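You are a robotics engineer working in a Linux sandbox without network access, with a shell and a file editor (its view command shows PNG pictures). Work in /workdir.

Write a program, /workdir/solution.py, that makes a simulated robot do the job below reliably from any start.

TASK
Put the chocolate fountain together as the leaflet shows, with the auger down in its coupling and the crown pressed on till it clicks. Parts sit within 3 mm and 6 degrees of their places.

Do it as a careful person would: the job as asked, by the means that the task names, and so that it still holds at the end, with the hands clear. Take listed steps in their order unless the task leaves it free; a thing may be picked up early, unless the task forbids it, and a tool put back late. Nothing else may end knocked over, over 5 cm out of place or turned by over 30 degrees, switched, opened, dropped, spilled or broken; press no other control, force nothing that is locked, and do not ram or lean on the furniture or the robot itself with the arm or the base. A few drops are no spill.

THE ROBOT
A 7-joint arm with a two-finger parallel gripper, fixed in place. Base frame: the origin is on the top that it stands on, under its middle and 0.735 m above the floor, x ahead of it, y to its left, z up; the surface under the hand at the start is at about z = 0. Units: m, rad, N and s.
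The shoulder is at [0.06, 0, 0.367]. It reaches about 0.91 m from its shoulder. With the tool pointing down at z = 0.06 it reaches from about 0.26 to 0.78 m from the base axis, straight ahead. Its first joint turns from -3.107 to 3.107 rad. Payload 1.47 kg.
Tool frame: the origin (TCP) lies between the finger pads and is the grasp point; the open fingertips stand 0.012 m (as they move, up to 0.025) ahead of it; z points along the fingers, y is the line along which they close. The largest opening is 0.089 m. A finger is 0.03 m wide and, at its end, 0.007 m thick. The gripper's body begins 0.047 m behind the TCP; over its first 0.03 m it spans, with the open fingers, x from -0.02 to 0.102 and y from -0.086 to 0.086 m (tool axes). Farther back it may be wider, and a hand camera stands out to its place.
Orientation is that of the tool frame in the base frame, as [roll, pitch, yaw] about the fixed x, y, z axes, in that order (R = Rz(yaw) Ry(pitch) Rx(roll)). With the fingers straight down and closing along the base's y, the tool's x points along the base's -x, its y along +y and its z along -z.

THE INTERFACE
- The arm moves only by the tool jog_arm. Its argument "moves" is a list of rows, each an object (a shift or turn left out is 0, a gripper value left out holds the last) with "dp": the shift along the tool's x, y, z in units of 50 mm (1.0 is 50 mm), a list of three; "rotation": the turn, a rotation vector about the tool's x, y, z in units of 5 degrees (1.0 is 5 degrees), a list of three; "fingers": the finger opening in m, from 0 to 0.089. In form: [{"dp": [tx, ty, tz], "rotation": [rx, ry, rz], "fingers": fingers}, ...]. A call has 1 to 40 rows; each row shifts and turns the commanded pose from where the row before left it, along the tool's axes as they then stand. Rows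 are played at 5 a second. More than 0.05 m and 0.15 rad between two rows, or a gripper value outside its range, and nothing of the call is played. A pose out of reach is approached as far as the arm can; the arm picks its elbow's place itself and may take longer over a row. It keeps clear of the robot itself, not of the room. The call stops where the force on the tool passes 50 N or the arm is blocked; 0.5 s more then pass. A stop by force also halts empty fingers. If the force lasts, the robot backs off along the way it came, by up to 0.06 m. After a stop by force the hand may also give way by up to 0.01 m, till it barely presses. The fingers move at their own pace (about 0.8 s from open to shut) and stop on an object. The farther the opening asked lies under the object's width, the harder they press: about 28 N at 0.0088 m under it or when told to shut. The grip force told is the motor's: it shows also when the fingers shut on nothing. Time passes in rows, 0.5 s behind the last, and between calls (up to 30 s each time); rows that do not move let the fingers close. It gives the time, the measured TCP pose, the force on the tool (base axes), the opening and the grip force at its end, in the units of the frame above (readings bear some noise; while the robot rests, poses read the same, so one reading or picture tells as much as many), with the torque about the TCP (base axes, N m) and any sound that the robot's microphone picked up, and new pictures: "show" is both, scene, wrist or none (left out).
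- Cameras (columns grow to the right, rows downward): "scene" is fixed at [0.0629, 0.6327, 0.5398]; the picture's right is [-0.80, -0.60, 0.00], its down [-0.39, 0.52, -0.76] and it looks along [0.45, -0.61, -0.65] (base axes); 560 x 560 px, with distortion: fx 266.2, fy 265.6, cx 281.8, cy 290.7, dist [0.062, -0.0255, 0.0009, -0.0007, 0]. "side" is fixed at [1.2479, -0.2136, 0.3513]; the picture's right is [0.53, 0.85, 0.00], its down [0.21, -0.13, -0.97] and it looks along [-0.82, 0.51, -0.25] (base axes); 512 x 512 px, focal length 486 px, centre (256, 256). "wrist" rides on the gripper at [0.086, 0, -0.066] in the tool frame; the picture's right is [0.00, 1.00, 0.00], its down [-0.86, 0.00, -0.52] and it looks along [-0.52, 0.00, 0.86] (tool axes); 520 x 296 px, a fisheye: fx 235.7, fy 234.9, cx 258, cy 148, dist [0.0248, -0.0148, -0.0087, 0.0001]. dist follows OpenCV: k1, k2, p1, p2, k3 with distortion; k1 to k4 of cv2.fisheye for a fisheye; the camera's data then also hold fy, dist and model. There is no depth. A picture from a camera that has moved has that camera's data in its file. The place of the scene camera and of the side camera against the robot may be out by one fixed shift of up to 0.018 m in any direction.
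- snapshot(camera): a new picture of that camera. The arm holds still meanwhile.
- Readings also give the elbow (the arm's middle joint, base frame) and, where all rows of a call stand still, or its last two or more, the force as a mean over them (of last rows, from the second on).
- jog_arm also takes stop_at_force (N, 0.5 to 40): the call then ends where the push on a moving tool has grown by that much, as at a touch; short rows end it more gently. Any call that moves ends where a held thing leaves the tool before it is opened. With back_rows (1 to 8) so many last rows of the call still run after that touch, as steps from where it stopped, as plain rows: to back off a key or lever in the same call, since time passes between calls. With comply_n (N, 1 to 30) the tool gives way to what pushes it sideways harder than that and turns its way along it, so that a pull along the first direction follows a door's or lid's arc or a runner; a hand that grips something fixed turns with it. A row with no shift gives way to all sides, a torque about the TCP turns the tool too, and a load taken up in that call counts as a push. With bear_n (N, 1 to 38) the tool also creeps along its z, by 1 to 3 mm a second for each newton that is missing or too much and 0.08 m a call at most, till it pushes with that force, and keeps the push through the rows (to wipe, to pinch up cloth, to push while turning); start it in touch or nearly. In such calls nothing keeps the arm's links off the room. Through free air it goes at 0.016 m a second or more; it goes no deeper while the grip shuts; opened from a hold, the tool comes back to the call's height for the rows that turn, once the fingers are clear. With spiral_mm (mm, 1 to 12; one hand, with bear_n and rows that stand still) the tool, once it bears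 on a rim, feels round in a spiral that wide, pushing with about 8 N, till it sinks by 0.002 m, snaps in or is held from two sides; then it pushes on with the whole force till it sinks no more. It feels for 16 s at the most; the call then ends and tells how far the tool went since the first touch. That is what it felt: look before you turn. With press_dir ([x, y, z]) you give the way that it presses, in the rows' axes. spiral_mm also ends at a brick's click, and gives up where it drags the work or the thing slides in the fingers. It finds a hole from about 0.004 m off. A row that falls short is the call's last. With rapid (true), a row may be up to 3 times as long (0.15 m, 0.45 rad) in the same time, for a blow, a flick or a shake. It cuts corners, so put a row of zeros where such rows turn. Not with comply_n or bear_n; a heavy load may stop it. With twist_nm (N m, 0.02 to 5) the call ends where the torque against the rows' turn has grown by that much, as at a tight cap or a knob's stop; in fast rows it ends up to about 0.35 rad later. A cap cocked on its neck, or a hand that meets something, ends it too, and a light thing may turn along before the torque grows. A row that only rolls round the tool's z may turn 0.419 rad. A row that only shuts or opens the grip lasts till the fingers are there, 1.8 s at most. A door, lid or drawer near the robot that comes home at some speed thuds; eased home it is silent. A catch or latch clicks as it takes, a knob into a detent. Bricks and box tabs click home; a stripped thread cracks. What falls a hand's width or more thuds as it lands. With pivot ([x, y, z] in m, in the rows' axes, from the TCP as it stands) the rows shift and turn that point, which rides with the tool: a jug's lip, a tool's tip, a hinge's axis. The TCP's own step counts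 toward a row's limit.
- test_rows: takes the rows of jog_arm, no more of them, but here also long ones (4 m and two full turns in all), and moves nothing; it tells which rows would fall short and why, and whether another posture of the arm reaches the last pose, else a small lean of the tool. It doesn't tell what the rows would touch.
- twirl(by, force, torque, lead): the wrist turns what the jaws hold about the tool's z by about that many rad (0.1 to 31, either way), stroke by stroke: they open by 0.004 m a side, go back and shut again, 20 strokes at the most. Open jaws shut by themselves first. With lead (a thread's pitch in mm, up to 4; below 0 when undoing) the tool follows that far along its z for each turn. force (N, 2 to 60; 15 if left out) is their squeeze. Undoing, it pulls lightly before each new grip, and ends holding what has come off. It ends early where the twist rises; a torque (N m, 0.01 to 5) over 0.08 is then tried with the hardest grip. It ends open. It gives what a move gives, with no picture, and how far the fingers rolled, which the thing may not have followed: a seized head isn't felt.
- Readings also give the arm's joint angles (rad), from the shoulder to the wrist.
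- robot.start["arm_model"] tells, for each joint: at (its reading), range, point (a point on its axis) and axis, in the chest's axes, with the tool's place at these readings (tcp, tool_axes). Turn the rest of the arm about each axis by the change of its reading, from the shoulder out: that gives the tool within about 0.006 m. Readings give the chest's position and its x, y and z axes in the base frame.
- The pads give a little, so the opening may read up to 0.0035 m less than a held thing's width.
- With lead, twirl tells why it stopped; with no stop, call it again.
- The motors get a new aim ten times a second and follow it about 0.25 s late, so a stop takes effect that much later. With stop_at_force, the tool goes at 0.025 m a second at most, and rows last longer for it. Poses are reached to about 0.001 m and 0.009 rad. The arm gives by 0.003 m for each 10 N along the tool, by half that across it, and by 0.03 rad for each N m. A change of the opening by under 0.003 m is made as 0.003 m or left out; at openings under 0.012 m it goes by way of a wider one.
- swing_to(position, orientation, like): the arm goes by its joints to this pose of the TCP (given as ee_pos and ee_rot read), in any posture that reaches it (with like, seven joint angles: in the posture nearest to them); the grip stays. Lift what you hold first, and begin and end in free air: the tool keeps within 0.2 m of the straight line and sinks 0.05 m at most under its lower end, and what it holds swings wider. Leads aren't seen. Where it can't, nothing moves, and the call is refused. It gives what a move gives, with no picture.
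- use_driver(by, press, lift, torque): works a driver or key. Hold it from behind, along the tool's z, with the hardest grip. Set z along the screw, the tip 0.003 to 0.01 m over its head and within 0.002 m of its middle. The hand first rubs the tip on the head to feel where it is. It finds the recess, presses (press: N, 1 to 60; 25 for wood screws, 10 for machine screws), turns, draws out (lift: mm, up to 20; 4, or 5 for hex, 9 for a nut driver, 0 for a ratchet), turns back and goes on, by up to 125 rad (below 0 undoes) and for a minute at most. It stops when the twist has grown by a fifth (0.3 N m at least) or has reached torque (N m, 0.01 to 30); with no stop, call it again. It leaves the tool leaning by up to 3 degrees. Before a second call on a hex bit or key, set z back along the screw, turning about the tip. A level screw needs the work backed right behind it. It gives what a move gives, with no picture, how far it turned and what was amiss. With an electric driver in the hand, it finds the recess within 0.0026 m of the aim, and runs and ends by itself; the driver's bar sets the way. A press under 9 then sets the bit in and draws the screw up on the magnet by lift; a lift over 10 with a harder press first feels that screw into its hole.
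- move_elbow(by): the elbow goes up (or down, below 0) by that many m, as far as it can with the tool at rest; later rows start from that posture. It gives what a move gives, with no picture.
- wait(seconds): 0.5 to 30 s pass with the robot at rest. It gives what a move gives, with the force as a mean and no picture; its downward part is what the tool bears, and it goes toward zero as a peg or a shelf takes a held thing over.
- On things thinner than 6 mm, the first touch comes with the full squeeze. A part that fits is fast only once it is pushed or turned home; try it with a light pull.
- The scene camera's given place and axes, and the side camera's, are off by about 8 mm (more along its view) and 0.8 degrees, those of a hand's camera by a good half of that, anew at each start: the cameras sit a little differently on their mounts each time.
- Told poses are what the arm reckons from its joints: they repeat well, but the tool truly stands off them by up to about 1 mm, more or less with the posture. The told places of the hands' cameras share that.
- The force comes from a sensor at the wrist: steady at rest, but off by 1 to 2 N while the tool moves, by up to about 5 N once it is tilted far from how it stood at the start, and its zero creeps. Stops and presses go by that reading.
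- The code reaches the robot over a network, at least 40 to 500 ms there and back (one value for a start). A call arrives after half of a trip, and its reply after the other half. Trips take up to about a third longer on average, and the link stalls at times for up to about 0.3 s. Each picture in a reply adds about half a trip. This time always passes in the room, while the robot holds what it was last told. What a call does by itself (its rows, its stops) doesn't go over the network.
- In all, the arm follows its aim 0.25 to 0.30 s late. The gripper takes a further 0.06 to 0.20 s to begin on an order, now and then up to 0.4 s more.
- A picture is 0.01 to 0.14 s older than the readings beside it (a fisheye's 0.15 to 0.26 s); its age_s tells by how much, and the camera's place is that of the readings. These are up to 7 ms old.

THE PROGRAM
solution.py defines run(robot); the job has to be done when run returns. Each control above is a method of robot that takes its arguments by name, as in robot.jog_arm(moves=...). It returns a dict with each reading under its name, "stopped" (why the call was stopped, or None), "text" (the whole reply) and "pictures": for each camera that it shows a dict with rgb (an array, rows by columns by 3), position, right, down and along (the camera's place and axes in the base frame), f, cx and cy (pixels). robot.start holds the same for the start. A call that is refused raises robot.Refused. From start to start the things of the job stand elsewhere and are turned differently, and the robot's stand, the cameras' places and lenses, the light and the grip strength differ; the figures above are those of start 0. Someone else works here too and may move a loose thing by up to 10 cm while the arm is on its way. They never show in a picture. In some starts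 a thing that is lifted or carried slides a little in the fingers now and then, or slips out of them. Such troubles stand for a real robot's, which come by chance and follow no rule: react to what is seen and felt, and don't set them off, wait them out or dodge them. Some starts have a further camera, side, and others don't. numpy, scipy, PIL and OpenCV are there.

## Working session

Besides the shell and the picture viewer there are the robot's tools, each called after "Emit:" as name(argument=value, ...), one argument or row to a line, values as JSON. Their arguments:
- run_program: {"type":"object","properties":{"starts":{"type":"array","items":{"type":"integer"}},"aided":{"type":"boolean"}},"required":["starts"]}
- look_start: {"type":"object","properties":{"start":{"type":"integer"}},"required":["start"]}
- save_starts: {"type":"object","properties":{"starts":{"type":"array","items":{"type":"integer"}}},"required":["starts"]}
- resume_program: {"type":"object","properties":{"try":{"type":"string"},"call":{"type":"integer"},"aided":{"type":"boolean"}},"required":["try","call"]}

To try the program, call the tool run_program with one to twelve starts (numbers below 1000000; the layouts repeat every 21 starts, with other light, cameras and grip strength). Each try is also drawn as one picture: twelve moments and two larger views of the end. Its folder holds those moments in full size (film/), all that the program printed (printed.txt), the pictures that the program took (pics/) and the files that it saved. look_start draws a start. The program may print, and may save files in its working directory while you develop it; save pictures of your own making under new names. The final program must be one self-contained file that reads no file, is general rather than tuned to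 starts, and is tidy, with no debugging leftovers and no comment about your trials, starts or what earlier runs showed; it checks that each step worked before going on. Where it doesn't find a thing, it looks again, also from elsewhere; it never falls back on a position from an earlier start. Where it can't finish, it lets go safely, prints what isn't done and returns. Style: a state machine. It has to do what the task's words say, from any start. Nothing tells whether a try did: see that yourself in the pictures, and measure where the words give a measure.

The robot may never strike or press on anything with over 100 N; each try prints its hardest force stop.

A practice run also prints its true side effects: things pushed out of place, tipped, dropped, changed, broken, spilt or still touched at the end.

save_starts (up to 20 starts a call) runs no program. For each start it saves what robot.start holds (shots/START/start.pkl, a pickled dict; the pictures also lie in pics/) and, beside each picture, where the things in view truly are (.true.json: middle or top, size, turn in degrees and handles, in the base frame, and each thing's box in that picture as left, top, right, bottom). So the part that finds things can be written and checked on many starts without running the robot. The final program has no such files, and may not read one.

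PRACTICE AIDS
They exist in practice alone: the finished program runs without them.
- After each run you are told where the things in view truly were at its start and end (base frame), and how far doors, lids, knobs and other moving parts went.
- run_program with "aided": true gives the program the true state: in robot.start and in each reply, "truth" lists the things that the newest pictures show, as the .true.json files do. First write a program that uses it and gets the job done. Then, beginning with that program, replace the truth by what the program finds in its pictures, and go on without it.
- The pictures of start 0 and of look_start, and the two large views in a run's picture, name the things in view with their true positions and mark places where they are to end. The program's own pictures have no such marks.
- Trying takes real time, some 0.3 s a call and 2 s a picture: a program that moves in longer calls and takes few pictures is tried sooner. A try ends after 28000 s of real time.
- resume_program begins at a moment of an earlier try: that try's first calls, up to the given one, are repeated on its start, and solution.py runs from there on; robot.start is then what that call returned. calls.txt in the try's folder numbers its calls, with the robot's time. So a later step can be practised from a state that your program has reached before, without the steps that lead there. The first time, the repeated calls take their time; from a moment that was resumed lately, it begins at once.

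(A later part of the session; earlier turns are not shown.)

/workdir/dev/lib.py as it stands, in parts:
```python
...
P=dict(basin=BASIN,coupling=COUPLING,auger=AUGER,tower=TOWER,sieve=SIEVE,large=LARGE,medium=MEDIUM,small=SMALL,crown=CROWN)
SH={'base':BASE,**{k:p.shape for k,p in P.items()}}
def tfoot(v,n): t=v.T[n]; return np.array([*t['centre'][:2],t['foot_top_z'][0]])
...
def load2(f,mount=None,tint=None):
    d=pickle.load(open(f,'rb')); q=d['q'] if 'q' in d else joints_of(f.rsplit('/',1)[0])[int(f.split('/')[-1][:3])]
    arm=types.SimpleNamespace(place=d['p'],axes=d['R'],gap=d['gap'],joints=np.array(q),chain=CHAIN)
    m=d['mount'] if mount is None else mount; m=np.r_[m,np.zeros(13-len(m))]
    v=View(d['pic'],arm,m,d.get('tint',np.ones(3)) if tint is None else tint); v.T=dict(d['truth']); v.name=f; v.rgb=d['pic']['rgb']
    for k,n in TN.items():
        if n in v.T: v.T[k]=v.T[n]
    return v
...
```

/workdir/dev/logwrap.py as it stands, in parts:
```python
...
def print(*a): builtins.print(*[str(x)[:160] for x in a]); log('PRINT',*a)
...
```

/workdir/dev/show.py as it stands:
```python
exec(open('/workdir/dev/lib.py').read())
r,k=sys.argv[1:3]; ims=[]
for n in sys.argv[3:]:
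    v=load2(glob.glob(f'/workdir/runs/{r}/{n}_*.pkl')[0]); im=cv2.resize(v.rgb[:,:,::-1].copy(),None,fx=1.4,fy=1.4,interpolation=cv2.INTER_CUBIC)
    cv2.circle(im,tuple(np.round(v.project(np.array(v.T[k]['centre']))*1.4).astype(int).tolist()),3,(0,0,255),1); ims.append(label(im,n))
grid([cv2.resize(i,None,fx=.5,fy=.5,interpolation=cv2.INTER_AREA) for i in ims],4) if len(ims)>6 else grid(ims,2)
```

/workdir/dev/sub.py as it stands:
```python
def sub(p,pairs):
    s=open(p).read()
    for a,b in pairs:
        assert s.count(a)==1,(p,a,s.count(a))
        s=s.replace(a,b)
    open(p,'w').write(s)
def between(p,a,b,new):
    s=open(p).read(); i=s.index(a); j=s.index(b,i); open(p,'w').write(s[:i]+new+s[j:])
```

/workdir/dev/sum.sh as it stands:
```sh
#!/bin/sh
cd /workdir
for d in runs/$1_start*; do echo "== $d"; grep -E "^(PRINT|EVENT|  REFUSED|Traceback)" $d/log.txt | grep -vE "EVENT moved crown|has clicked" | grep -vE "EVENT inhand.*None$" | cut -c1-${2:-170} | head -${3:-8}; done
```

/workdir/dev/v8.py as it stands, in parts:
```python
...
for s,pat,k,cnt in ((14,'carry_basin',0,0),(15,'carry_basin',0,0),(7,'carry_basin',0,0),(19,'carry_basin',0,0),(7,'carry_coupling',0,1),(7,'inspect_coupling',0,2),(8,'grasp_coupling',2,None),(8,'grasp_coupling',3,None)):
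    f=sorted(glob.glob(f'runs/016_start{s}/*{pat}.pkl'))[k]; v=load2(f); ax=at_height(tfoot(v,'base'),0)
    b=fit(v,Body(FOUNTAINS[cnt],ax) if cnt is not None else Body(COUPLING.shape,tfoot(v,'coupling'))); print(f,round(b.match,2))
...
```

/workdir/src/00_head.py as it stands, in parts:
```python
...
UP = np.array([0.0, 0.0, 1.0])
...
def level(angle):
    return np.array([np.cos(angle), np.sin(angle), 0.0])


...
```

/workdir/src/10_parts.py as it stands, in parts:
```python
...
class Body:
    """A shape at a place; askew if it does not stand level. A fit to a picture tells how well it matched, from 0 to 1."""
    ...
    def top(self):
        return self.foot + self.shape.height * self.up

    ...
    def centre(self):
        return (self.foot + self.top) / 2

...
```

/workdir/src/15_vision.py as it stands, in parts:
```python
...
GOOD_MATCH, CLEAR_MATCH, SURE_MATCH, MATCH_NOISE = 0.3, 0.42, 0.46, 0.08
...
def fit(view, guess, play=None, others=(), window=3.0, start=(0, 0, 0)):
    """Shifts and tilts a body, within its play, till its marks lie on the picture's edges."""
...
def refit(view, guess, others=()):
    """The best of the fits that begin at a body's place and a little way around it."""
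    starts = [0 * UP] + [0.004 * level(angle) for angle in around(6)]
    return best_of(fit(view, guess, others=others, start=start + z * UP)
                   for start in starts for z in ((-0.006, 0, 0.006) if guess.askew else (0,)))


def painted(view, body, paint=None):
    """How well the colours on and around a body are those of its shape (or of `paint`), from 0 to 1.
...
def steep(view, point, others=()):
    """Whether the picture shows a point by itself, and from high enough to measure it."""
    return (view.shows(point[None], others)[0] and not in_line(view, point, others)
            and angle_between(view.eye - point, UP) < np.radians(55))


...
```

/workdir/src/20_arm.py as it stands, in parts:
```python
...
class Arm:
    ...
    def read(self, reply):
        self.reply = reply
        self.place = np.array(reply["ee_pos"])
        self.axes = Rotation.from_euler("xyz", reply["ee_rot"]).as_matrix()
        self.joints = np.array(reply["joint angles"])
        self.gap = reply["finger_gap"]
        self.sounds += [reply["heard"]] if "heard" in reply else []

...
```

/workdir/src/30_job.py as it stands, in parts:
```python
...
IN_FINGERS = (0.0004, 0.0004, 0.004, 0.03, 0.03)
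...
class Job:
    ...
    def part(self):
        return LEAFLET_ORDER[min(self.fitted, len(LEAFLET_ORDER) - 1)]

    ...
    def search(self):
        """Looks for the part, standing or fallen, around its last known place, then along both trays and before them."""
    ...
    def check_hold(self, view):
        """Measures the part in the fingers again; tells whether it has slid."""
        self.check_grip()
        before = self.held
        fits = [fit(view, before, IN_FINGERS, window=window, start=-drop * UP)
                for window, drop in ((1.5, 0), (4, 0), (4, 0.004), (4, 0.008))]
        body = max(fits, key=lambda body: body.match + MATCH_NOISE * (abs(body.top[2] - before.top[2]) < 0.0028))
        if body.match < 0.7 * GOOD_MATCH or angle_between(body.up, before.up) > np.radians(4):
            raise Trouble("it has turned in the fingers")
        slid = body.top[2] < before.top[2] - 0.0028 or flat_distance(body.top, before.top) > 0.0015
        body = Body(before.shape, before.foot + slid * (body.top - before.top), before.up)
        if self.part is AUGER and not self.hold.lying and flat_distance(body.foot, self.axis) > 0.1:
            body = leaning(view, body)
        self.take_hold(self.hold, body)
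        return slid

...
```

```bash
cd /workdir; dev/sum.sh 034 190 10 | grep -v REFUSED; grep -n -A45 "STATE lift basin" runs/034_start129/log.txt | cut -c1-210 | head -60; ls runs/034_start129 | grep pkl | tr '\n' ' '
```

```text
== runs/034_start123
EVENT moved auger 69 159.7 [0.681, -0.226, 0.071] [0.674, -0.228, 0.072] -177.0 -178.0 7 tcp [0.7171, -0.2279, 0.0452]
EVENT moved auger 73 164.0 [0.674, -0.227, 0.072] [0.681, -0.228, 0.071] -177.0 -178.0 1 tcp [0.7179, -0.2285, 0.0417]
== runs/034_start124
== runs/034_start125
== runs/034_start126
== runs/034_start127
== runs/034_start128
== runs/034_start129
EVENT inhand basin 45 120.3 [-76.8, 28.3, 160.0] tilt 23 [0.426, 0.111, 0.042] gap 0.0461 the held thing left the tool; the commanded pose is now the measured one
EVENT moved tower 45 120.3 [0.39, 0.122, 0.084] [0.366, 0.234, 0.041] -45.0 -95.0 81 tcp [0.4115, 0.0909, 0.2348]
EVENT moved leaflet 45 120.3 [0.647, 0.105, 0.133] [0.65, 0.107, 0.133] -46.0 -47.0 0 tcp [0.4115, 0.0909, 0.2348]
PRINT carry, basin: a swing was stopped: the held thing left the tool; the commanded pose is now the measured one
EVENT moved basin 46 122.1 [0.426, 0.111, 0.042] [0.42, 0.11, 0.031] -160.0 -154.0 0 tcp [0.409, 0.0957, 0.2356]
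EVENT moved tower 46 122.1 [0.366, 0.234, 0.041] [0.235, 0.293, 0.03] -95.0 158.0 89 tcp [0.409, 0.0957, 0.2356]
PRINT grasp, basin: the arm has no posture for it
PRINT grasp, basin: the arm has no posture for it
PRINT grasp, basin: the arm has no posture for it
PRINT grasp, basin: the arm has no posture for it
== runs/034_start130
EVENT moved base 23 79.8 [0.46, 0.26, 0.05] [0.461, 0.316, 0.05] 0.0 11.0 0 tcp [0.4205, 0.2986, 0.1335]
== runs/034_start131
EVENT inhand medium tier 272 425.8 [-74.0, -6.4, 85.0] tilt 0 [0.351, -0.137, 0.019] gap 0.0361 the held thing left the tool; the commanded pose is now the measured one
PRINT carry, medium tier: a swing was stopped: the held thing left the tool; the commanded pose is now the measured one
PRINT lift, medium tier: a move was stopped: stopped in row 3: the held thing left the tool; the commanded pose is now the measured one
EVENT moved small tier 361 562.4 [0.344, 0.051, 0.019] [0.295, -0.034, 0.019] -138.0 -137.0 0 tcp [0.3439, 0.0486, 0.0549]
PRINT grasp, small tier: it has moved
PRINT lift, crown: a move was stopped: stopped in row 3: the held thing left the tool; the commanded pose is now the measured one
== runs/034_start132
PRINT lift, medium tier: a move was stopped: stopped in row 3: the held thing left the tool; the commanded pose is now the measured one
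== runs/034_start138
PRINT lift, tower: a move was stopped: stopped in row 3: the held thing left the tool; the commanded pose is now the measured one
PRINT seat, tower: it does not go down to its seat
EVENT moved large tier 266 552.1 [0.295, -0.287, 0.019] [0.272, -0.267, 0.019] 180.0 180.0 0 tcp [0.2918, -0.2908, 0.0544]
PRINT grasp, large tier: it has moved
EVENT inhand medium tier 335 680.9 [-81.3, -15.9, 89.7] tilt 5 [0.194, -0.315, 0.023] gap 0.0356 the held thing left the tool; the commanded pose is now the measured one
PRINT carry, medium tier: a swing was stopped: the held thing left the tool; the commanded pose is now the measured one
EVENT inhand medium tier 369 748.2 [-39.0, 17.9, 137.5] tilt 5 [0.282, -0.323, 0.024] gap 0.036 the held thing left the tool; the commanded pose is now the measured one
PRINT carry, medium tier: a swing was stopped: the held thing left the tool; the commanded pose is now the measured one
== runs/034_start87
46:STATE lift basin t 112.2 # 40 cpu 45
47-  #41 jog_a  t114.3 p[0.2443, 0.1901, 0.0651] F[-0.1, -0.1, -1.9] g0.0569  
48-  #42 wait {'seconds': 0.5} t115.6 p[0.2441, 0.1901, 0.0656] F[-0.4, -0.3, -2.3] g0.0569  
49-  #43 snap
50-  ERR lift basin axis [0.4, -0.3] held [0.1, 0.2, 0.5] tilt 0
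51-STATE carry basin t 115.6 # 43 cpu 45
52-EVENT inhand basin 44 118.5 [-2.4, 0.0, 2.9] tilt 0 [0.28, 0.252, 0.201] gap 0.0569 None
53-  #44 swing ([-0.17, 0.06, 0.82, 2.34, 0.29, 1.2, -2.64], 'dq 0.01') t118.5 p[0.2807, 0.252, 0.2158] F[0.3, 0.0, -1.7] g0.0569  
54-EVENT inhand basin 45 120.3 [-76.8, 28.3, 160.0] tilt 23 [0.426, 0.111, 0.042] gap 0.0461 the held thing left the tool; the commanded pose is now the measured one
55-EVENT moved tower 45 120.3 [0.39, 0.122, 0.084] [0.366, 0.234, 0.041] -45.0 -95.0 81 tcp [0.4115, 0.0909, 0.2348]
56-EVENT moved leaflet 45 120.3 [0.647, 0.105, 0.133] [0.65, 0.107, 0.133] -46.0 -47.0 0 tcp [0.4115, 0.0909, 0.2348]
57-  #45 swing ([-0.43, 0.0, 0.46, 2.33, 0.42, 1.16, -2.4], 'dq 0.46') t120.3 p[0.4115, 0.0909, 0.2348] F[1.7, -7.9, -1.8] g0.0461 the held thing left the tool; the commanded pose is now the  
58-  ERR carry basin axis [0.4, -0.3] held [-15.0, -19.7, 181.7] tilt 23
59-PRINT carry, basin: a swing was stopped: the held thing left the tool; the commanded pose is now the measured one
60-STATE back_off basin t 120.3 # 45 cpu 46
61-EVENT moved basin 46 122.1 [0.426, 0.111, 0.042] [0.42, 0.11, 0.031] -160.0 -154.0 0 tcp [0.409, 0.0957, 0.2356]
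62-EVENT moved tower 46 122.1 [0.366, 0.234, 0.041] [0.235, 0.293, 0.03] -95.0 158.0 89 tcp [0.409, 0.0957, 0.2356]
63-  #46 jog_a  t122.1 p[0.409, 0.0957, 0.2356] F[-0.2, 0.0, 0.3] g0.072  
64-  #47 jog_a  t123.4 p[0.4093, 0.0949, 0.265] F[-0.1, 0.2, 0.6] g0.072  
65-  ERR back_off basin axis [0.4, -0.3]
66-STATE search basin t 123.4 # 47 cpu 46
67-  #48 jog_a  t125.1 p[0.4095, 0.0947, 0.265] F[-0.1, 0.3, 0.6] g0.0888  
68-  #49 swing ([-0.2, 0.07, 0.01, 2.28, 0.49, 1.16, -2.44], 'dq 0.01') t127.6 p[0.4395, 0.0206, 0.2291] F[0.0, 0.0, 0.2] g0.0888  
69-  #50 wait {'seconds': 0.5} t129.0 p[0.4396, 0.0206, 0.2292] F[0.0, 0.0, 0.3] g0.0888  
70-  #51 snap
71-  #52 swing ([0.73, -0.18, 0.05, 2.38, -0.53, 1.21, 2.21], 'dq 0.05') t135.9 p[0.3791, 0.1678, 0.2887] F[0.3, 0.4, 0.3] g0.0888  
72-  #53 wait {'seconds': 0.5} t137.2 p[0.3791, 0.1677, 0.2887] F[0.3, 0.4, 0.4] g0.0888  
73-  #54 snap
74-  #55 swing ([0.98, 0.12, 0.02, 2.55, -1.0, 0.99, 2.58], 'dq 0.02') t168.6 p[0.3506, 0.1957, 0.1644] F[-0.2, 0.3, -0.1] g0.0888  
75-  #56 swing ([0.94, 0.26, -0.03, 2.57, -1.16, 0.88, 2.73], 'dq 0.03') t170.0 p[0.3584, 0.1717, 0.1138] F[-0.4, 0.2, 0.0] g0.0888  
76-  #57 wait {'seconds': 0.5} t171.3 p[0.3584, 0.1719, 0.1141] F[-0.3, 0.3, 0.0] g0.0888  
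77-  #58 snap
78-  #59 swing ([0.97, -0.04, 0.04, 2.57, -0.92, 1.08, 2.45], 'dq 0.07') t173.9 p[0.3504, 0.1949, 0.2144] F[0.1, 0.5, -0.1] g0.0888  
79-  #60 swing ([1.07, -0.17, -0.03, 2.54, -0.86, 1.19, 2.34], 'dq 0.01') t175.2 p[0.3506, 0.1944, 0.2644] F[0.1, 0.0, -0.2] g0.0888  
80-  #61 swing ([-0.23, 0.29, -0.04, 2.11, 0.63, 1.36, -2.57], 'dq 0.04') t181.8 p[0.4541, 0.0273, 0.2143] F[-0.4, -0.1, -0.2] g0.0888  
81-  #62 swing ([-0.24, 0.52, -0.01, 2.1, 0.68, 1.17, -2.7], 'dq 0.01') t183.2 p[0.4546, 0.0278, 0.1143] F[0.2, 0.1, 0.9] g0.0888  
82-  #63 wait {'seconds': 0.5} t184.6 p[0.455, 0.0269, 0.1141] F[-0.1, -0.3, 0.5] g0.0888  
83-  #64 snap
84-  ERR search basin axis [0.4, -0.3] seen [-0.7, -0.6, -12.0] tilt 0/0 m 0.00 False
85-STATE grasp basin t 184.6 # 64 cpu 80
86-  #65 jog_a  t194.3 p[0.455, 0.0269, 0.1141] F[-0.2, -0.4, 0.5] g0.072  
87-  ERR grasp basin axis [0.4, -0.3] seen [-0.7, -0.6, -12.0] tilt 0/0 m 0.00 False
88-PRINT grasp, basin: the arm has no posture for it
89-STATE back_off basin t 194.3 # 65 cpu 83
90-  #66 jog_a  t195.7 p[0.455, 0.0269, 0.1141] F[-0.1, -0.3, 0.5] g0.072  
91-  ERR back_off basin axis [0.4, -0.3]
004_survey_basin.pkl 007_survey_basin.pkl 010_survey_basin.pkl 014_survey_basin.pkl 017_see_fountain_basin.pkl 021_see_fountain_basin.pkl 025_see_fountain_basin.pkl 032_grasp_basin.pkl 036_grasp_basin.pkl 040_grasp_basin.pkl 043_lift_basin.pkl 051_search_basin.pkl 054_search_basin.pkl 058_search_basin.pkl 064_search_basin.pkl 070_search_basin.pkl 073_search_basin.pkl 077_search_basin.pkl 083_search_basin.pkl 089_search_basin.pkl 092_search_basin.pkl 096_search_basin.pkl 102_search_basin.pkl 108_search_basin.pkl 111_search_basin.pkl 115_search_basin.pkl 121_search_basin.pkl 127_search_basin.pkl 130_search_basin.pkl 134_search_basin.pkl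 140_search_basin.pkl 146_search_basin.pkl 149_search_basin.pkl 153_search_basin.pkl 159_search_basin.pkl 165_search_basin.pkl 168_search_basin.pkl 172_search_basin.pkl 178_search_basin.pkl 184_search_basin.pkl 187_search_basin.pkl 191_search_basin.pkl 197_search_basin.pkl 203_search_basin.pkl 206_search_basin.pkl 210_search_basin.pkl 216_search_basin.pkl 
```

View /workdir/runs/034_start129/film.png

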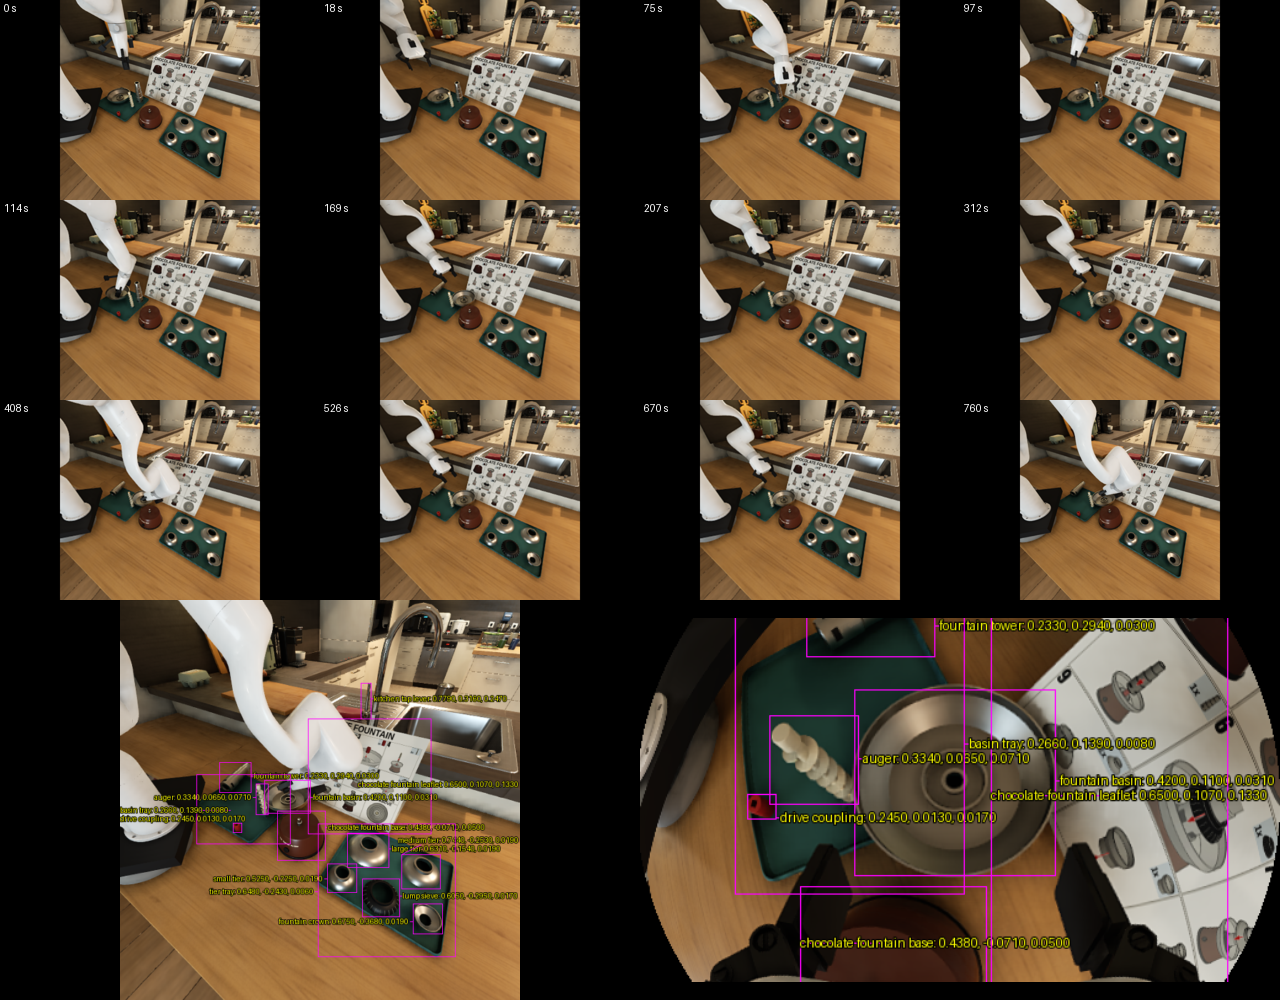

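```bash
cd /workdir; export OMP_NUM_THREADS=1; cat > dev/n1.py <<'E'
exec(open('/workdir/dev/lib.py').read())
import collections
names=list(P); rng=np.random.default_rng(0)
T=collections.defaultdict(list); N=collections.defaultdict(list)
for d in sorted(glob.glob('runs/0[23]*')):
    vs=[load2(f) for f in sorted(glob.glob(d+'/*_search_*.pkl'))]
    vs=[v for v in vs if v.eye[2]>0.3][:6]
    for a,b in zip(vs[::2],vs[1::2]):
        for k in names[1:]:
            if k not in b.T or b.T[k]['tilt']>3 or tfoot(b,k)[2]>0.01: continue
            def score(ft):
                body=Body(SH[k],ft); s=[]
                for v in (a,b):
                    if steep(v,body.top):
                        f=refit(v,body); s.append(f.match*painted(v,f))
                return max(s) if s else None
            s=score(tfoot(b,k))
            if s is not None: T[k].append((s,b.name))
            s=score(tfoot(b,k)+rng.uniform(0.03,0.07)*level(rng.uniform(0,7)))
            if s is not None: N[k].append(s)
for k in T: print(k,len(T[k]),np.percentile([s for s,_ in T[k]],[0,5,20,50]),np.percentile(N[k],[50,90,97,100]),min(T[k])[1])
E
time python dev/n1.py; grep -n -A40 "STATE seat tower" runs/034_start138/log.txt | cut -c1-230 | head -24
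```

```text
coupling 11 [0.65 0.72 0.79 0.84] [0. 0. 0. 0.] runs/033_start83/111_search_coupling.pkl
auger 11 [0.7  0.71 0.72 0.76] [0. 0. 0. 0.] runs/033_start83/111_search_coupling.pkl
tower 10 [0.57 0.63 0.7  0.71] [0.01 0.09 0.25 0.32] runs/033_start83/111_search_coupling.pkl
large 29 [0.14 0.59 0.67 0.72] [0.02 0.05 0.09 0.13] runs/021_start56/156_search_tower.pkl
medium 41 [0.58 0.6  0.65 0.72] [0.02 0.07 0.09 0.15] runs/033_start85/269_search_medium.pkl
crown 47 [0.53 0.72 0.78 0.84] [0.   0.04 0.06 0.33] runs/021_start56/156_search_tower.pkl
sieve 21 [0.56 0.59 0.68 0.75] [0.12 0.27 0.31 0.34] runs/024_start90/110_search_crown.pkl
small 66 [0.42 0.58 0.66 0.71] [0.01 0.13 0.27 0.4 ] runs/023_start68/078_search_coupling.pkl
203:STATE seat tower t 305.6 # 162 cpu 54
204-  #163 jog_a  t306.9 p[0.4881, -0.2087, 0.3985] F[-0.6, -0.2, -1.3] g0.0328  
205-  #164 jog_a  t308.2 p[0.488, -0.2099, 0.3984] F[-0.6, -0.1, -1.4] g0.0328  
206-  #165 jog_a  t309.4 p[0.4881, -0.2097, 0.3984] F[-0.5, -0.3, -1.4] g0.0328  
207-  #166 jog_a  t310.7 p[0.4894, -0.2088, 0.3991] F[-1.0, -0.1, -1.4] g0.0328  
208-  #167 jog_a {'stop_at_force': 4} t318.5 p[0.4892, -0.208, 0.2627] F[-1.0, -0.4, -0.2] g0.0328 stopped in row 34: the force on the tool changed by as much  
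209-  #168 jog_a {'bear_n': 8, 'spiral_mm': 3} t336.1 p[0.4894, -0.21, 0.2606] F[-1.3, -0.3, 5.6] g0.0328  {'the tool went since the first touch': [-0.0003, -0.0012, -0.002]}
210-  #169 jog_a {'stop_at_force': 4} t337.6 p[0.4891, -0.2107, 0.2603] F[-0.7, -0.5, -0.2] g0.0328 stopped in row 2: the force on the tool changed by as much a 
211-EVENT inhand tower 170 355.2 [1.0, -1.2, -2.7] tilt 0 [0.491, -0.21, 0.159] gap 0.0328 None
212-  #170 jog_a {'bear_n': 8, 'spiral_mm': 3} t355.2 p[0.4888, -0.2114, 0.2589] F[0.0, 0.6, 5.8] g0.0328  {'the tool went since the first touch': [-0.0003, -0.0017, -0.0014]}
213-  #171 jog_a {'stop_at_force': 15} t361.8 p[0.489, -0.2125, 0.3954] F[-0.9, -0.3, -1.7] g0.0328  
214-  #172 jog_a {'stop_at_force': 15} t363.0 p[0.4891, -0.2112, 0.3979] F[-0.7, -0.2, -1.5] g0.0328  
215-  #173 jog_a  t364.2 p[0.489, -0.209, 0.3987] F[-0.3, 0.0, -1.3] g0.0328  
216-  #174 jog_a  t365.4 p[0.4882, -0.209, 0.398] F[-0.3, 0.0, -1.7] g0.0328  
217-  #175 jog_a  t366.5 p[0.4881, -0.2099, 0.3985] F[-0.4, -0.4, -1.5] g0.0328  
218-  #176 jog_a {'stop_at_force': 4} t374.7 p[0.4879, -0.2104, 0.2587] F[-0.5, 0.1, 0.1] g0.0328 stopped in row 36: the force on the tool changed by as much  
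219-  #177 jog_a {'bear_n': 8, 'spiral_mm': 3} t392.3 p[0.4865, -0.2124, 0.2577] F[0.7, 0.8, 5.7] g0.0328  {'the tool went since the first touch': [-0.0011, -0.0021, -0.001]}
220-EVENT inhand tower 178 398.9 [3.1, 0.0, -0.6] tilt 1 [0.488, -0.21, 0.297] gap 0.0328 None
221-  #178 jog_a {'stop_at_force': 15} t398.9 p[0.4856, -0.2128, 0.3949] F[-0.8, -0.2, -1.1] g0.0328  
222-  #179 jog_a {'stop_at_force': 15} t400.2 p[0.4866, -0.2127, 0.3981] F[-0.8, -0.2, -1.3] g0.0328  
223-  ERR seat tower axis [-0.2, 1.1] held [-1.1, -1.8, 19.5] tilt 2
224-PRINT seat, tower: it does not go down to its seat
225-STATE put_back tower t 400.2 # 179 cpu 55
226-  #180 jog_a {'stop_at_force': 15} t401.8 p[0.4868, -0.2121, 0.4138] F[-0.8, -0.4, -1.3] g0.0328  
real	0m36.679s
user	0m35.017s
sys	0m1.294s
```

```bash
cd /workdir; export OMP_NUM_THREADS=1; sed -n 150,203p runs/034_start138/log.txt | cut -c1-200 | grep -v -e wait; sed -n 226,240p runs/034_start138/log.txt | cut -c1-200; ls runs/034_start138 | grep tower | tr '\n' ' '
```

```text
  #122 snap
  #123 jog_a  t242.7 p[0.6596, -0.3104, 0.2328] F[-1.1, -0.6, 1.1] g0.0496  
  #124 jog_a {'stop_at_force': 7} t246.5 p[0.6593, -0.3098, 0.1656] F[-1.1, -0.8, 1.0] g0.0496  
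  #126 snap
  #127 jog_a  t250.0 p[0.6592, -0.3096, 0.1624] F[-1.0, -0.9, 1.1] g0.0496  
  #128 jog_a  t251.8 p[0.6593, -0.3096, 0.1626] F[-0.9, -0.8, 1.3] g0.034  
  #130 snap
  ERR grasp tower axis [-0.4, -0.1] held [-1.4, 0.4, 0.0] tilt 0
STATE lift tower t 253.3 # 130 cpu 52
  #131 jog_a  t255.7 p[0.6586, -0.3102, 0.1936] F[-0.9, -0.5, 1.2] g0.0204 stopped in row 3: the held thing left the tool; the commande 
  ERR lift tower axis [-0.4, -0.1] held [-3.1, 1.8, 31.0] tilt 0
PRINT lift, tower: a move was stopped: stopped in row 3: the held thing left the tool; the commanded pose is now the measured one
STATE back_off tower t 255.7 # 131 cpu 52
  #132 jog_a  t257.6 p[0.6588, -0.3103, 0.1935] F[-0.9, -0.4, 1.0] g0.0496  
  #133 jog_a  t259.6 p[0.6586, -0.3097, 0.2639] F[-1.1, -0.8, 1.1] g0.0496  
  ERR back_off tower axis [-0.4, -0.1]
STATE search tower t 259.6 # 133 cpu 52
  #134 jog_a  t261.5 p[0.6586, -0.3097, 0.2637] F[-1.2, -0.6, 1.0] g0.0884  
  #135 swing ([-0.22, 0.61, -0.01, 1.57, -0.66, 0.95, 1.73], 'dq 0.01') t263.1 p[0.6578, -0.2359, 0.2293] F[-0.9, -0.9, 0.4] g0.0884  
  #137 snap
  #138 swing ([-0.78, 0.66, 0.01, 1.29, 0.57, 1.24, -1.77], 'dq 0.01') t270.4 p[0.5991, -0.3707, 0.2895] F[-0.9, -0.4, -0.3] g0.0884  
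  #140 snap
  ERR search tower axis [-0.4, -0.1] seen [-0.6, 0.7, 0.0] tilt 0/0 m 0.00 False
STATE grasp tower t 271.9 # 140 cpu 53
  #141 jog_a  t276.7 p[0.599, -0.3709, 0.2893] F[-0.8, -0.4, -0.2] g0.0496  
  #142 swing ([-0.64, 0.8, 0.0, 1.22, 0.57, 1.16, -1.76], 'dq 0.01') t278.0 p[0.6591, -0.3151, 0.2327] F[-0.7, -0.4, -0.4] g0.0496  
  #145 snap
  #146 jog_a  t282.0 p[0.6593, -0.3146, 0.2324] F[-0.7, -0.4, -0.3] g0.0496  
  #147 jog_a {'stop_at_force': 7} t285.7 p[0.66, -0.3146, 0.1657] F[-0.6, -0.2, -0.3] g0.0496  
  #149 snap
  #150 jog_a  t289.2 p[0.6599, -0.3147, 0.1625] F[-0.9, -0.3, -0.2] g0.0496  
  #151 jog_a  t291.0 p[0.6598, -0.3147, 0.1626] F[-0.9, -0.3, 0.0] g0.0332  
  #153 snap
  ERR grasp tower axis [-0.4, -0.1] held [0.2, -0.3, 0.0] tilt 0
STATE lift tower t 292.5 # 153 cpu 54
  #154 jog_a  t295.1 p[0.6599, -0.3149, 0.1938] F[-0.7, -0.4, -1.4] g0.0328  
  #156 snap
  ERR lift tower axis [-0.4, -0.1] held [-0.9, -0.3, 23.9] tilt 1
STATE carry tower t 296.5 # 156 cpu 54
  #157 swing ([-0.73, -0.09, -0.05, 1.81, 0.53, 1.44, -1.64], 'dq 0.05') t299.9 p[0.4644, -0.2343, 0.4717] F[-0.6, -0.6, -1.2] g0.0328  
  #158 swing ([-0.72, -0.09, -0.05, 1.95, 0.54, 1.31, -1.7], 'dq 0.05') t301.3 p[0.4646, -0.2338, 0.4219] F[-0.9, 0.0, -1.4] g0.0328  
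  #161 snap
  #162 jog_a  t305.6 p[0.4882, -0.2097, 0.4215] F[-0.8, -0.1, -1.1] g0.0328  
  ERR carry tower axis [-0.2, 1.1] held [-1.3, -0.4, 23.9] tilt 1
STATE seat tower t 305.6 # 162 cpu 54
  #180 jog_a {'stop_at_force': 15} t401.8 p[0.4868, -0.2121, 0.4138] F[-0.8, -0.4, -1.3] g0.0328  
  #181 swing ([-0.59, -0.1, -0.11, 1.86, 0.53, 1.35, -1.59], 'dq 0.01') t403.5 p[0.4869, -0.2118, 0.4641] F[-0.9, 0.0, -1.1] g0.0328  
EVENT inhand tower 182 405.8 [-3.0, 0.9, 3.4] tilt 1 [0.663, -0.313, 0.098] gap 0.0328 None
  #182 swing ([-0.61, 0.7, 0.02, 1.51, 0.66, 0.81, -1.57], 'dq 0.02') t405.8 p[0.6597, -0.314, 0.2003] F[-0.7, -0.1, -1.7] g0.0328  
  #184 jog_a  t407.4 p[0.6594, -0.3144, 0.2012] F[-0.9, 0.1, -1.2] g0.0328  
  #185 jog_a {'stop_at_force': 4} t409.6 p[0.6608, -0.3144, 0.1874] F[-0.2, 0.0, 0.1] g0.0328 stopped in row 6: the force on the tool changed by as much a 
  #186 jog_a  t411.5 p[0.6596, -0.3142, 0.1875] F[-0.8, -0.2, -0.3] g0.048  
  #187 jog_a  t413.2 p[0.6594, -0.3142, 0.2476] F[-0.5, -0.1, 0.0] g0.048  
  ERR put_back tower axis [-0.2, 1.1]
STATE see_fountain tower t 413.2 # 187 cpu 55
  #188 jog_a  t415.2 p[0.6599, -0.3147, 0.2475] F[-0.9, -0.2, -0.4] g0.0888  
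  #189 swing ([-0.77, 0.05, -0.02, 2.22, 0.67, 0.98, -1.99], 'dq 0.02') t417.3 p[0.4499, -0.2483, 0.2683] F[-0.6, -0.3, -0.3] g0.0888  
  #190 wait {'seconds': 0.5} t418.8 p[0.4504, -0.2483, 0.268] F[-0.5, -0.1, -0.5] g0.0888  
  #191 snap
  ERR see_fountain tower axis [-0.6, 0.8] turn 8.1
122_grasp_tower.pkl 126_grasp_tower.pkl 130_grasp_tower.pkl 137_search_tower.pkl 140_search_tower.pkl 145_grasp_tower.pkl 149_grasp_tower.pkl 153_grasp_tower.pkl 156_lift_tower.pkl 161_carry_tower.pkl 191_see_fountain_tower.pkl 197_grasp_tower.pkl 201_grasp_tower.pkl 205_grasp_tower.pkl 208_lift_tower.pkl 213_carry_tower.pkl 223_inspect_tower.pkl 
```

```bash
cd /workdir; export OMP_NUM_THREADS=1; python dev/show.py 034_start138 tower 153 156 161 208; grep -h -E "ERR (lift|carry) " runs/0[23]*/log.txt runs/01[6-9]*/log.txt | python -c "
import sys,re,collections
D=collections.defaultdict(list)
for l in sys.stdin:
    m=re.search(r'ERR (\w+) (.*?) axis.*held \[(.*?),(.*?),(.*?)\] tilt (\d+)',l)
    if m and abs(float(m[5]))>2.5 and abs(float(m[5]))<29: D[m[1],m[2]].append(float(m[5]))
for k in D: print(k,D[k])
"; grep -h "slid in" runs/0*/log.txt | sort | uniq -c
```

```text
('lift', 'auger') [-2.9, 9.6, 10.5, 10.1, 3.8]
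('lift', 'tower') [2.6, 4.0, 21.8, 23.9]
('carry', 'auger') [-3.4, -3.9, -3.7, 9.3, 9.2, 9.8, 7.2, 10.5, 3.1]
('carry', 'tower') [4.1, 23.9]
('lift', 'medium tier') [-4.4, 24.0, -4.2, -8.2]
('carry', 'medium tier') [-4.2]
('lift', 'crown') [-3.7, -3.8, -3.7, -3.2, -2.8, -6.3, 3.4, 3.1, 3.5, 3.5, 3.3, 3.1, -3.9, 3.3, -7.5, -4.4]
('lift', 'large tier') [-8.2, -8.7, -9.1, -8.3, -9.9, -8.5, -9.1, -5.2]
('carry', 'basin') [3.0]
('carry', 'drive coupling') [-3.2, -4.2]
('carry', 'lump sieve') [2.6]
('carry', 'small tier') [5.9, -6.0]
('lift', 'small tier') [-6.3]
('carry', 'large tier') [-5.1]
      1 PRINT lift, auger: it slid in the fingers
      8 PRINT lift, crown: it slid in the fingers
      5 PRINT lift, lump sieve: it slid in the fingers
```

View /tmp/a.png

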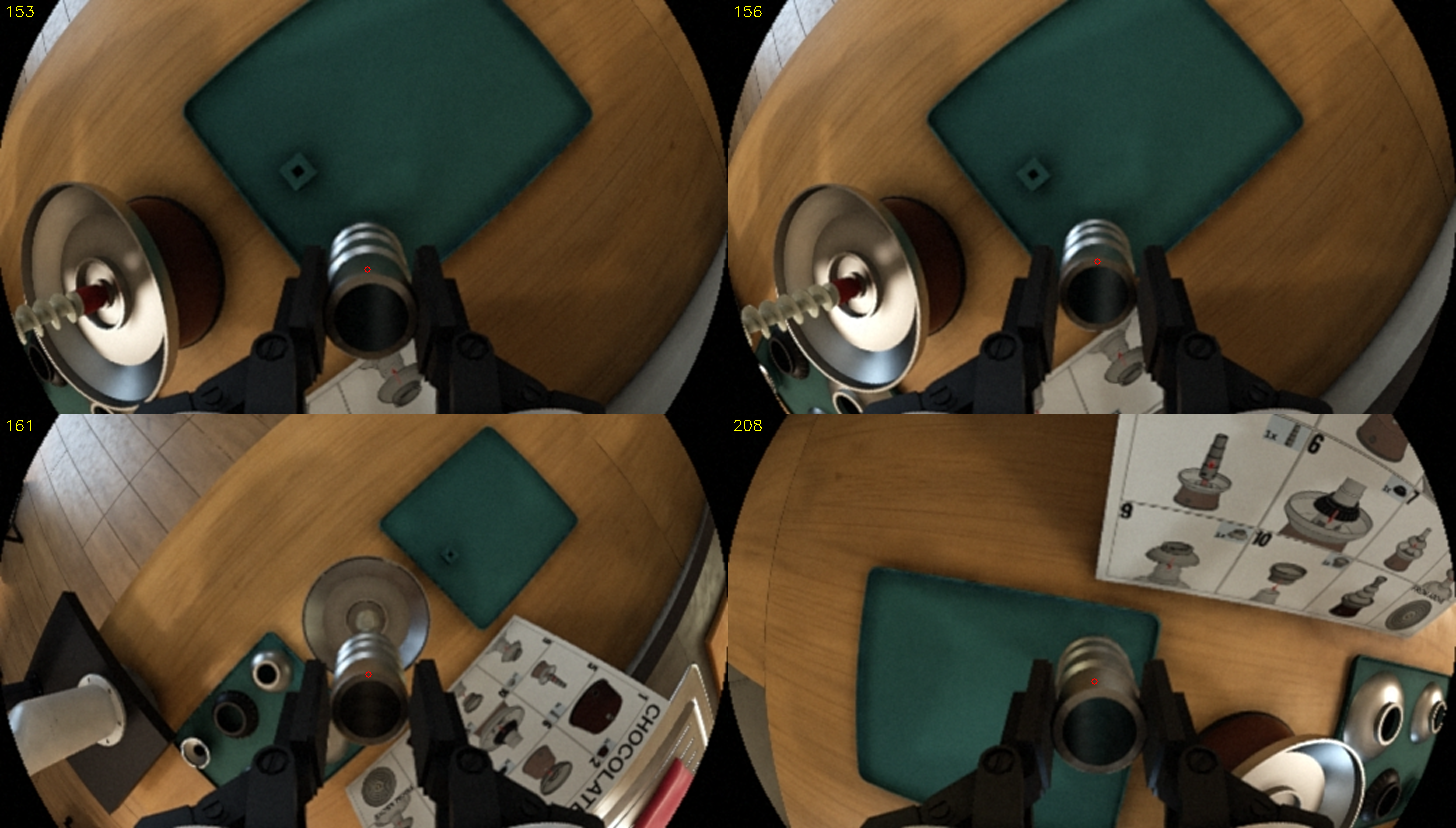

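```bash
cd /workdir; export OMP_NUM_THREADS=1; python - <<'E'
exec(open('/workdir/dev/sub.py').read())
sub('/workdir/src/30_job.py',[('''        fits = [fit(view, before, IN_FINGERS, window=window, start=-drop * UP)
                for window, drop in ((1.5, 0), (4, 0), (4, 0.004), (4, 0.008))]
''','''        lower = [replace(before, foot=before.foot - drop * UP) for drop in np.arange(0, self.part.depth, 0.004)]
        fits = [fit(view, before, IN_FINGERS, window=1.5)] + [fit(view, body, IN_FINGERS, window=4) for body in lower]
''')])
E
cat > dev/h9.py <<'E'
exec(open('/workdir/dev/lib.py').read())
import collections
D=collections.defaultdict(list)
for d in sorted(glob.glob('runs/0*'))[int(sys.argv[1])::2]:
    if d<'runs/016': continue
    last=None
    for f in sorted(glob.glob(d+'/*.pkl')):
        st,k=f[:-4].split('/')[-1].split('_')[1],f[:-4].split('_')[-1]
        if st=='grasp': last=f
        elif st in('lift','carry') and last:
            g=load2(last); v=load2(f)
            if g.T[k]['tilt']>2 or abs(v.gap-P[k].width)>0.006 or v.T[k]['tilt']>4: continue
            R=v.axes@g.axes.T
            before=Body(SH[k],v.place+R@(tfoot(g,k)-g.place),R@UP)
            true=1000*(v.T[k]['centre'][2]-before.centre[2])
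            if true<-30: continue
            lower = [replace(before, foot=before.foot - drop * UP) for drop in np.arange(0, P[k].depth, 0.004)]
            fits = [fit(v, before, IN_FINGERS, window=1.5)] + [fit(v, body, IN_FINGERS, window=4) for body in lower]
            body = max(fits, key=lambda body: body.match + MATCH_NOISE * (abs(body.top[2] - before.top[2]) < 0.0028))
            seen=1000*(body.top[2]-before.top[2]); D[k].append(body.match)
            if true<-2.8 or seen<-2.8 or body.match<0.3: print(f[5:],'true %.1f seen %.1f m %.2f'%(true,seen,body.match),np.array([b.match for b in fits]))
for k in D: print(k,len(D[k]),np.percentile(D[k],[0,5,50]))
E
(python dev/h9.py 0 >/tmp/o1 & python dev/h9.py 1 > /tmp/o2; wait); cat /tmp/o1 /tmp/o2
```

```text
016_start14/154_carry_basin.pkl true -0.1 seen -10.5 m 0.43 [0.34 0.32 0.26 0.43 0.31 0.31 0.18 0.17 0.14 0.1 ]
016_start14/297_carry_basin.pkl true 0.2 seen -13.1 m 0.43 [0.34 0.32 0.28 0.42 0.43 0.31 0.18 0.17 0.16 0.11]
016_start6/046_carry_basin.pkl true -5.1 seen -5.4 m 0.62 [0.36 0.44 0.62 0.54 0.34 0.31 0.31 0.22 0.19 0.19]
016_start6/079_carry_coupling.pkl true -0.5 seen -4.1 m 0.59 [0.43 0.58 0.59 0.57 0.39 0.44]
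017_start24/140_lift_tower.pkl true 0.4 seen 1.3 m 0.24 [0.23 0.24 0.23 0.2  0.17 0.19 0.17 0.23 0.25]
017_start35/297_lift_crown.pkl true -0.6 seen -4.5 m 0.55 [0.38 0.55 0.54 0.37]
017_start39/120_lift_auger.pkl true 0.2 seen -3.8 m 0.66 [0.44 0.65 0.66 0.62 0.26]
019_start21/186_lift_auger.pkl true -0.7 seen -6.7 m 0.81 [0.25 0.77 0.81 0.81 0.78]
019_start21/191_carry_auger.pkl true 0.1 seen -7.3 m 0.82 [0.36 0.38 0.8  0.8  0.82]
019_start21/206_carry_auger.pkl true 0.6 seen -6.3 m 0.86 [0.79 0.79 0.84 0.86 0.83]
019_start21/401_lift_sieve.pkl true -0.3 seen 0.1 m 0.29 [0.22 0.29 0.27 0.3 ]
019_start32/113_lift_auger.pkl true 0.1 seen -4.0 m 0.73 [0.43 0.45 0.72 0.73 0.24]
019_start36/114_carry_auger.pkl true -0.5 seen -3.9 m 0.83 [0.7  0.81 0.82 0.83 0.27]
020_start51/104_lift_auger.pkl true -1.0 seen -4.6 m 0.70 [0.25 0.53 0.69 0.7  0.18]
020_start51/109_carry_auger.pkl true -1.2 seen -4.3 m 0.86 [0.38 0.84 0.86 0.85 0.18]
020_start55/164_carry_auger.pkl true -0.7 seen -3.5 m 0.77 [0.61 0.62 0.77 0.76 0.31]
021_start59/105_lift_auger.pkl true -0.6 seen -3.5 m 0.84 [0.83 0.83 0.84 0.84 0.26]
021_start59/111_carry_auger.pkl true -0.5 seen -4.1 m 0.81 [0.56 0.8  0.81 0.8  0.22]
021_start59/220_carry_tower.pkl true -4.1 seen -3.3 m 0.57 [0.39 0.57 0.56 0.56 0.26 0.24 0.26 0.25 0.24]
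023_start77/146_lift_tower.pkl true 0.2 seen 1.8 m 0.25 [0.23 0.25 0.26 0.22 0.18 0.21 0.19 0.21 0.27]
023_start79/284_carry_small.pkl true -5.3 seen -4.6 m 0.56 [0.33 0.3  0.56 0.51]
027_start64/055_carry_basin.pkl true -7.0 seen -6.3 m 0.75 [0.34 0.4  0.73 0.75 0.42 0.32 0.32 0.31 0.28 0.21]
033_start81/109_lift_auger.pkl true -0.8 seen -3.9 m 0.84 [0.27 0.81 0.84 0.81 0.27]
033_start85/116_carry_coupling.pkl true -1.1 seen -3.9 m 0.67 [0.31 0.67 0.67 0.64 0.48 0.39]
033_start85/153_carry_auger.pkl true -0.7 seen -3.0 m 0.72 [0.7  0.72 0.72 0.72 0.25]
033_start91/233_carry_large.pkl true -6.1 seen -5.6 m 0.61 [0.59 0.61 0.59 0.59]
033_start93/104_lift_auger.pkl true -0.6 seen -6.0 m 0.65 [0.41 0.42 0.6  0.65 0.65]
033_start93/109_carry_auger.pkl true -0.9 seen -4.6 m 0.71 [0.42 0.64 0.71 0.71 0.69]
034_start126/108_lift_auger.pkl true 0.3 seen -11.2 m 0.52 [0.39 0.4  0.2  0.49 0.52]
034_start126/175_carry_sieve.pkl true 0.5 seen -6.8 m 0.35 [0.22 0.28 0.34 0.35]
034_start132/049_carry_basin.pkl true -7.1 seen -6.4 m 0.68 [0.3  0.31 0.68 0.43 0.43 0.3  0.3  0.34 0.27 0.18]
034_start87/122_lift_auger.pkl true -0.6 seen -4.1 m 0.67 [0.64 0.64 0.65 0.67 0.37]
034_start87/127_carry_auger.pkl true -0.9 seen -3.1 m 0.64 [0.45 0.55 0.64 0.63 0.33]
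basin 127 [0.34 0.44 0.72]
coupling 95 [0.4  0.53 0.68]
auger 103 [0.35 0.47 0.67]
tower 112 [0.24 0.4  0.53]
sieve 78 [0.29 0.39 0.51]
large 69 [0.38 0.51 0.63]
medium 70 [0.43 0.46 0.58]
small 69 [0.43 0.45 0.53]
crown 69 [0.47 0.54 0.71]
016_start15/204_carry_basin.pkl true -5.4 seen -5.8 m 0.72 [0.27 0.32 0.72 0.49 0.39 0.36 0.34 0.37 0.2  0.21]
016_start15/465_lift_crown.pkl true 0.3 seen -3.6 m 0.54 [0.36 0.54 0.54 0.44]
016_start15/485_lift_crown.pkl true -0.2 seen -4.1 m 0.54 [0.35 0.52 0.54 0.54]
016_start4/176_carry_sieve.pkl true -0.8 seen 1.8 m 0.26 [0.24 0.26 0.24 0.32]
016_start4/268_carry_small.pkl true -6.1 seen -1.7 m 0.40 [0.36 0.4  0.37 0.38]
017_start21/078_lift_basin.pkl true -0.3 seen -0.4 m 0.25 [0.23 0.25 0.24 0.2  0.23 0.19 0.16 0.19 0.2  0.17]
017_start21/084_carry_basin.pkl true -0.7 seen -0.2 m 0.25 [0.25 0.24 0.26 0.24 0.25 0.21 0.19 0.17 0.18 0.16]
017_start21/128_lift_coupling.pkl true 0.0 seen 1.2 m 0.23 [0.23 0.21 0.26 0.2  0.19 0.18]
017_start33/075_carry_basin.pkl true -3.0 seen -3.0 m 0.76 [0.53 0.52 0.76 0.49 0.3  0.41 0.33 0.31 0.21 0.19]
017_start33/133_lift_auger.pkl true -0.6 seen -4.0 m 0.86 [0.84 0.84 0.85 0.86 0.85]
017_start33/138_carry_auger.pkl true -0.6 seen -3.3 m 0.87 [0.75 0.87 0.82 0.83 0.81]
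019_start116/049_carry_basin.pkl true -6.1 seen -6.9 m 0.67 [0.28 0.53 0.66 0.67 0.49 0.27 0.31 0.21 0.28 0.27]
019_start116/111_carry_auger.pkl true -0.1 seen -4.9 m 0.64 [0.47 0.49 0.43 0.64 0.63]
019_start31/138_carry_tower.pkl true -4.7 seen -4.8 m 0.49 [0.26 0.25 0.49 0.47 0.46 0.27 0.19 0.24 0.23]
019_start34/121_carry_auger.pkl true 0.3 seen -5.4 m 0.70 [0.55 0.68 0.69 0.69 0.7 ]
019_start34/180_lift_sieve.pkl true 0.2 seen -7.3 m 0.42 [0.22 0.28 0.41 0.42]
019_start34/187_carry_sieve.pkl true -0.7 seen -5.3 m 0.37 [0.25 0.25 0.37 0.36]
019_start37/112_lift_auger.pkl true -0.4 seen -6.5 m 0.84 [0.57 0.6  0.57 0.84 0.83]
019_start37/118_carry_auger.pkl true -0.7 seen -6.0 m 0.91 [0.65 0.85 0.87 0.88 0.91]
020_start52/151_lift_auger.pkl true 0.4 seen -4.2 m 0.70 [0.14 0.67 0.7  0.7  0.28]
020_start52/156_carry_auger.pkl true -1.3 seen -4.5 m 0.63 [0.35 0.36 0.63 0.6  0.59]
021_start58/082_carry_coupling.pkl true 0.1 seen -3.2 m 0.57 [0.42 0.55 0.57 0.57 0.39 0.38]
021_start58/118_carry_auger.pkl true 0.1 seen -4.1 m 0.80 [0.45 0.76 0.8  0.79 0.35]
022_start62/154_lift_tower.pkl true -21.8 seen -23.2 m 0.48 [0.2  0.18 0.2  0.26 0.34 0.35 0.47 0.48 0.48]
022_start66/109_carry_auger.pkl true -2.4 seen -4.8 m 0.87 [0.25 0.86 0.87 0.87 0.24]
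023_start68/095_lift_coupling.pkl true -0.2 seen -3.4 m 0.65 [0.64 0.65 0.64 0.64 0.26 0.12]
023_start72/104_lift_auger.pkl true -1.0 seen -5.2 m 0.73 [0.24 0.73 0.71 0.73 0.7 ]
023_start72/109_carry_auger.pkl true -0.4 seen -4.0 m 0.81 [0.25 0.77 0.81 0.79 0.24]
023_start76/129_lift_auger.pkl true 0.0 seen -3.8 m 0.69 [0.66 0.66 0.67 0.69 0.25]
033_start80/105_lift_auger.pkl true -0.4 seen -4.1 m 0.80 [0.1  0.8  0.8  0.78 0.2 ]
033_start80/111_carry_auger.pkl true -2.5 seen -6.3 m 0.91 [0.13 0.85 0.87 0.89 0.91]
033_start80/169_lift_sieve.pkl true 0.4 seen -1.0 m 0.29 [0.27 0.29 0.32 0.34]
033_start82/114_carry_auger.pkl true -0.4 seen -4.5 m 0.63 [0.53 0.47 0.46 0.63 0.24]
033_start82/174_carry_sieve.pkl true -7.1 seen -7.3 m 0.46 [0.2  0.26 0.46 0.45]
034_start127/105_lift_auger.pkl true -0.5 seen -3.4 m 0.74 [0.65 0.64 0.71 0.74 0.21]
034_start127/111_carry_auger.pkl true -0.5 seen -3.4 m 0.76 [0.63 0.49 0.74 0.76 0.33]
034_start131/080_carry_coupling.pkl true -2.4 seen -3.3 m 0.70 [0.26 0.7  0.69 0.68 0.33 0.37]
034_start131/135_lift_auger.pkl true -0.5 seen -3.8 m 0.70 [0.68 0.67 0.69 0.7  0.24]
034_start138/156_lift_tower.pkl true -23.9 seen -28.2 m 0.46 [0.17 0.21 0.27 0.28 0.23 0.31 0.3  0.46 0.46]
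034_start138/161_carry_tower.pkl true -24.2 seen -27.3 m 0.51 [0.21 0.19 0.26 0.31 0.31 0.3  0.31 0.5  0.51]
basin 112 [0.25 0.65 0.72]
coupling 104 [0.23 0.55 0.69]
auger 98 [0.35 0.54 0.69]
tower 95 [0.41 0.45 0.55]
sieve 83 [0.26 0.34 0.52]
large 77 [0.47 0.51 0.63]
medium 74 [0.37 0.47 0.59]
small 81 [0.4  0.46 0.55]
crown 77 [0.5  0.54 0.73]
```

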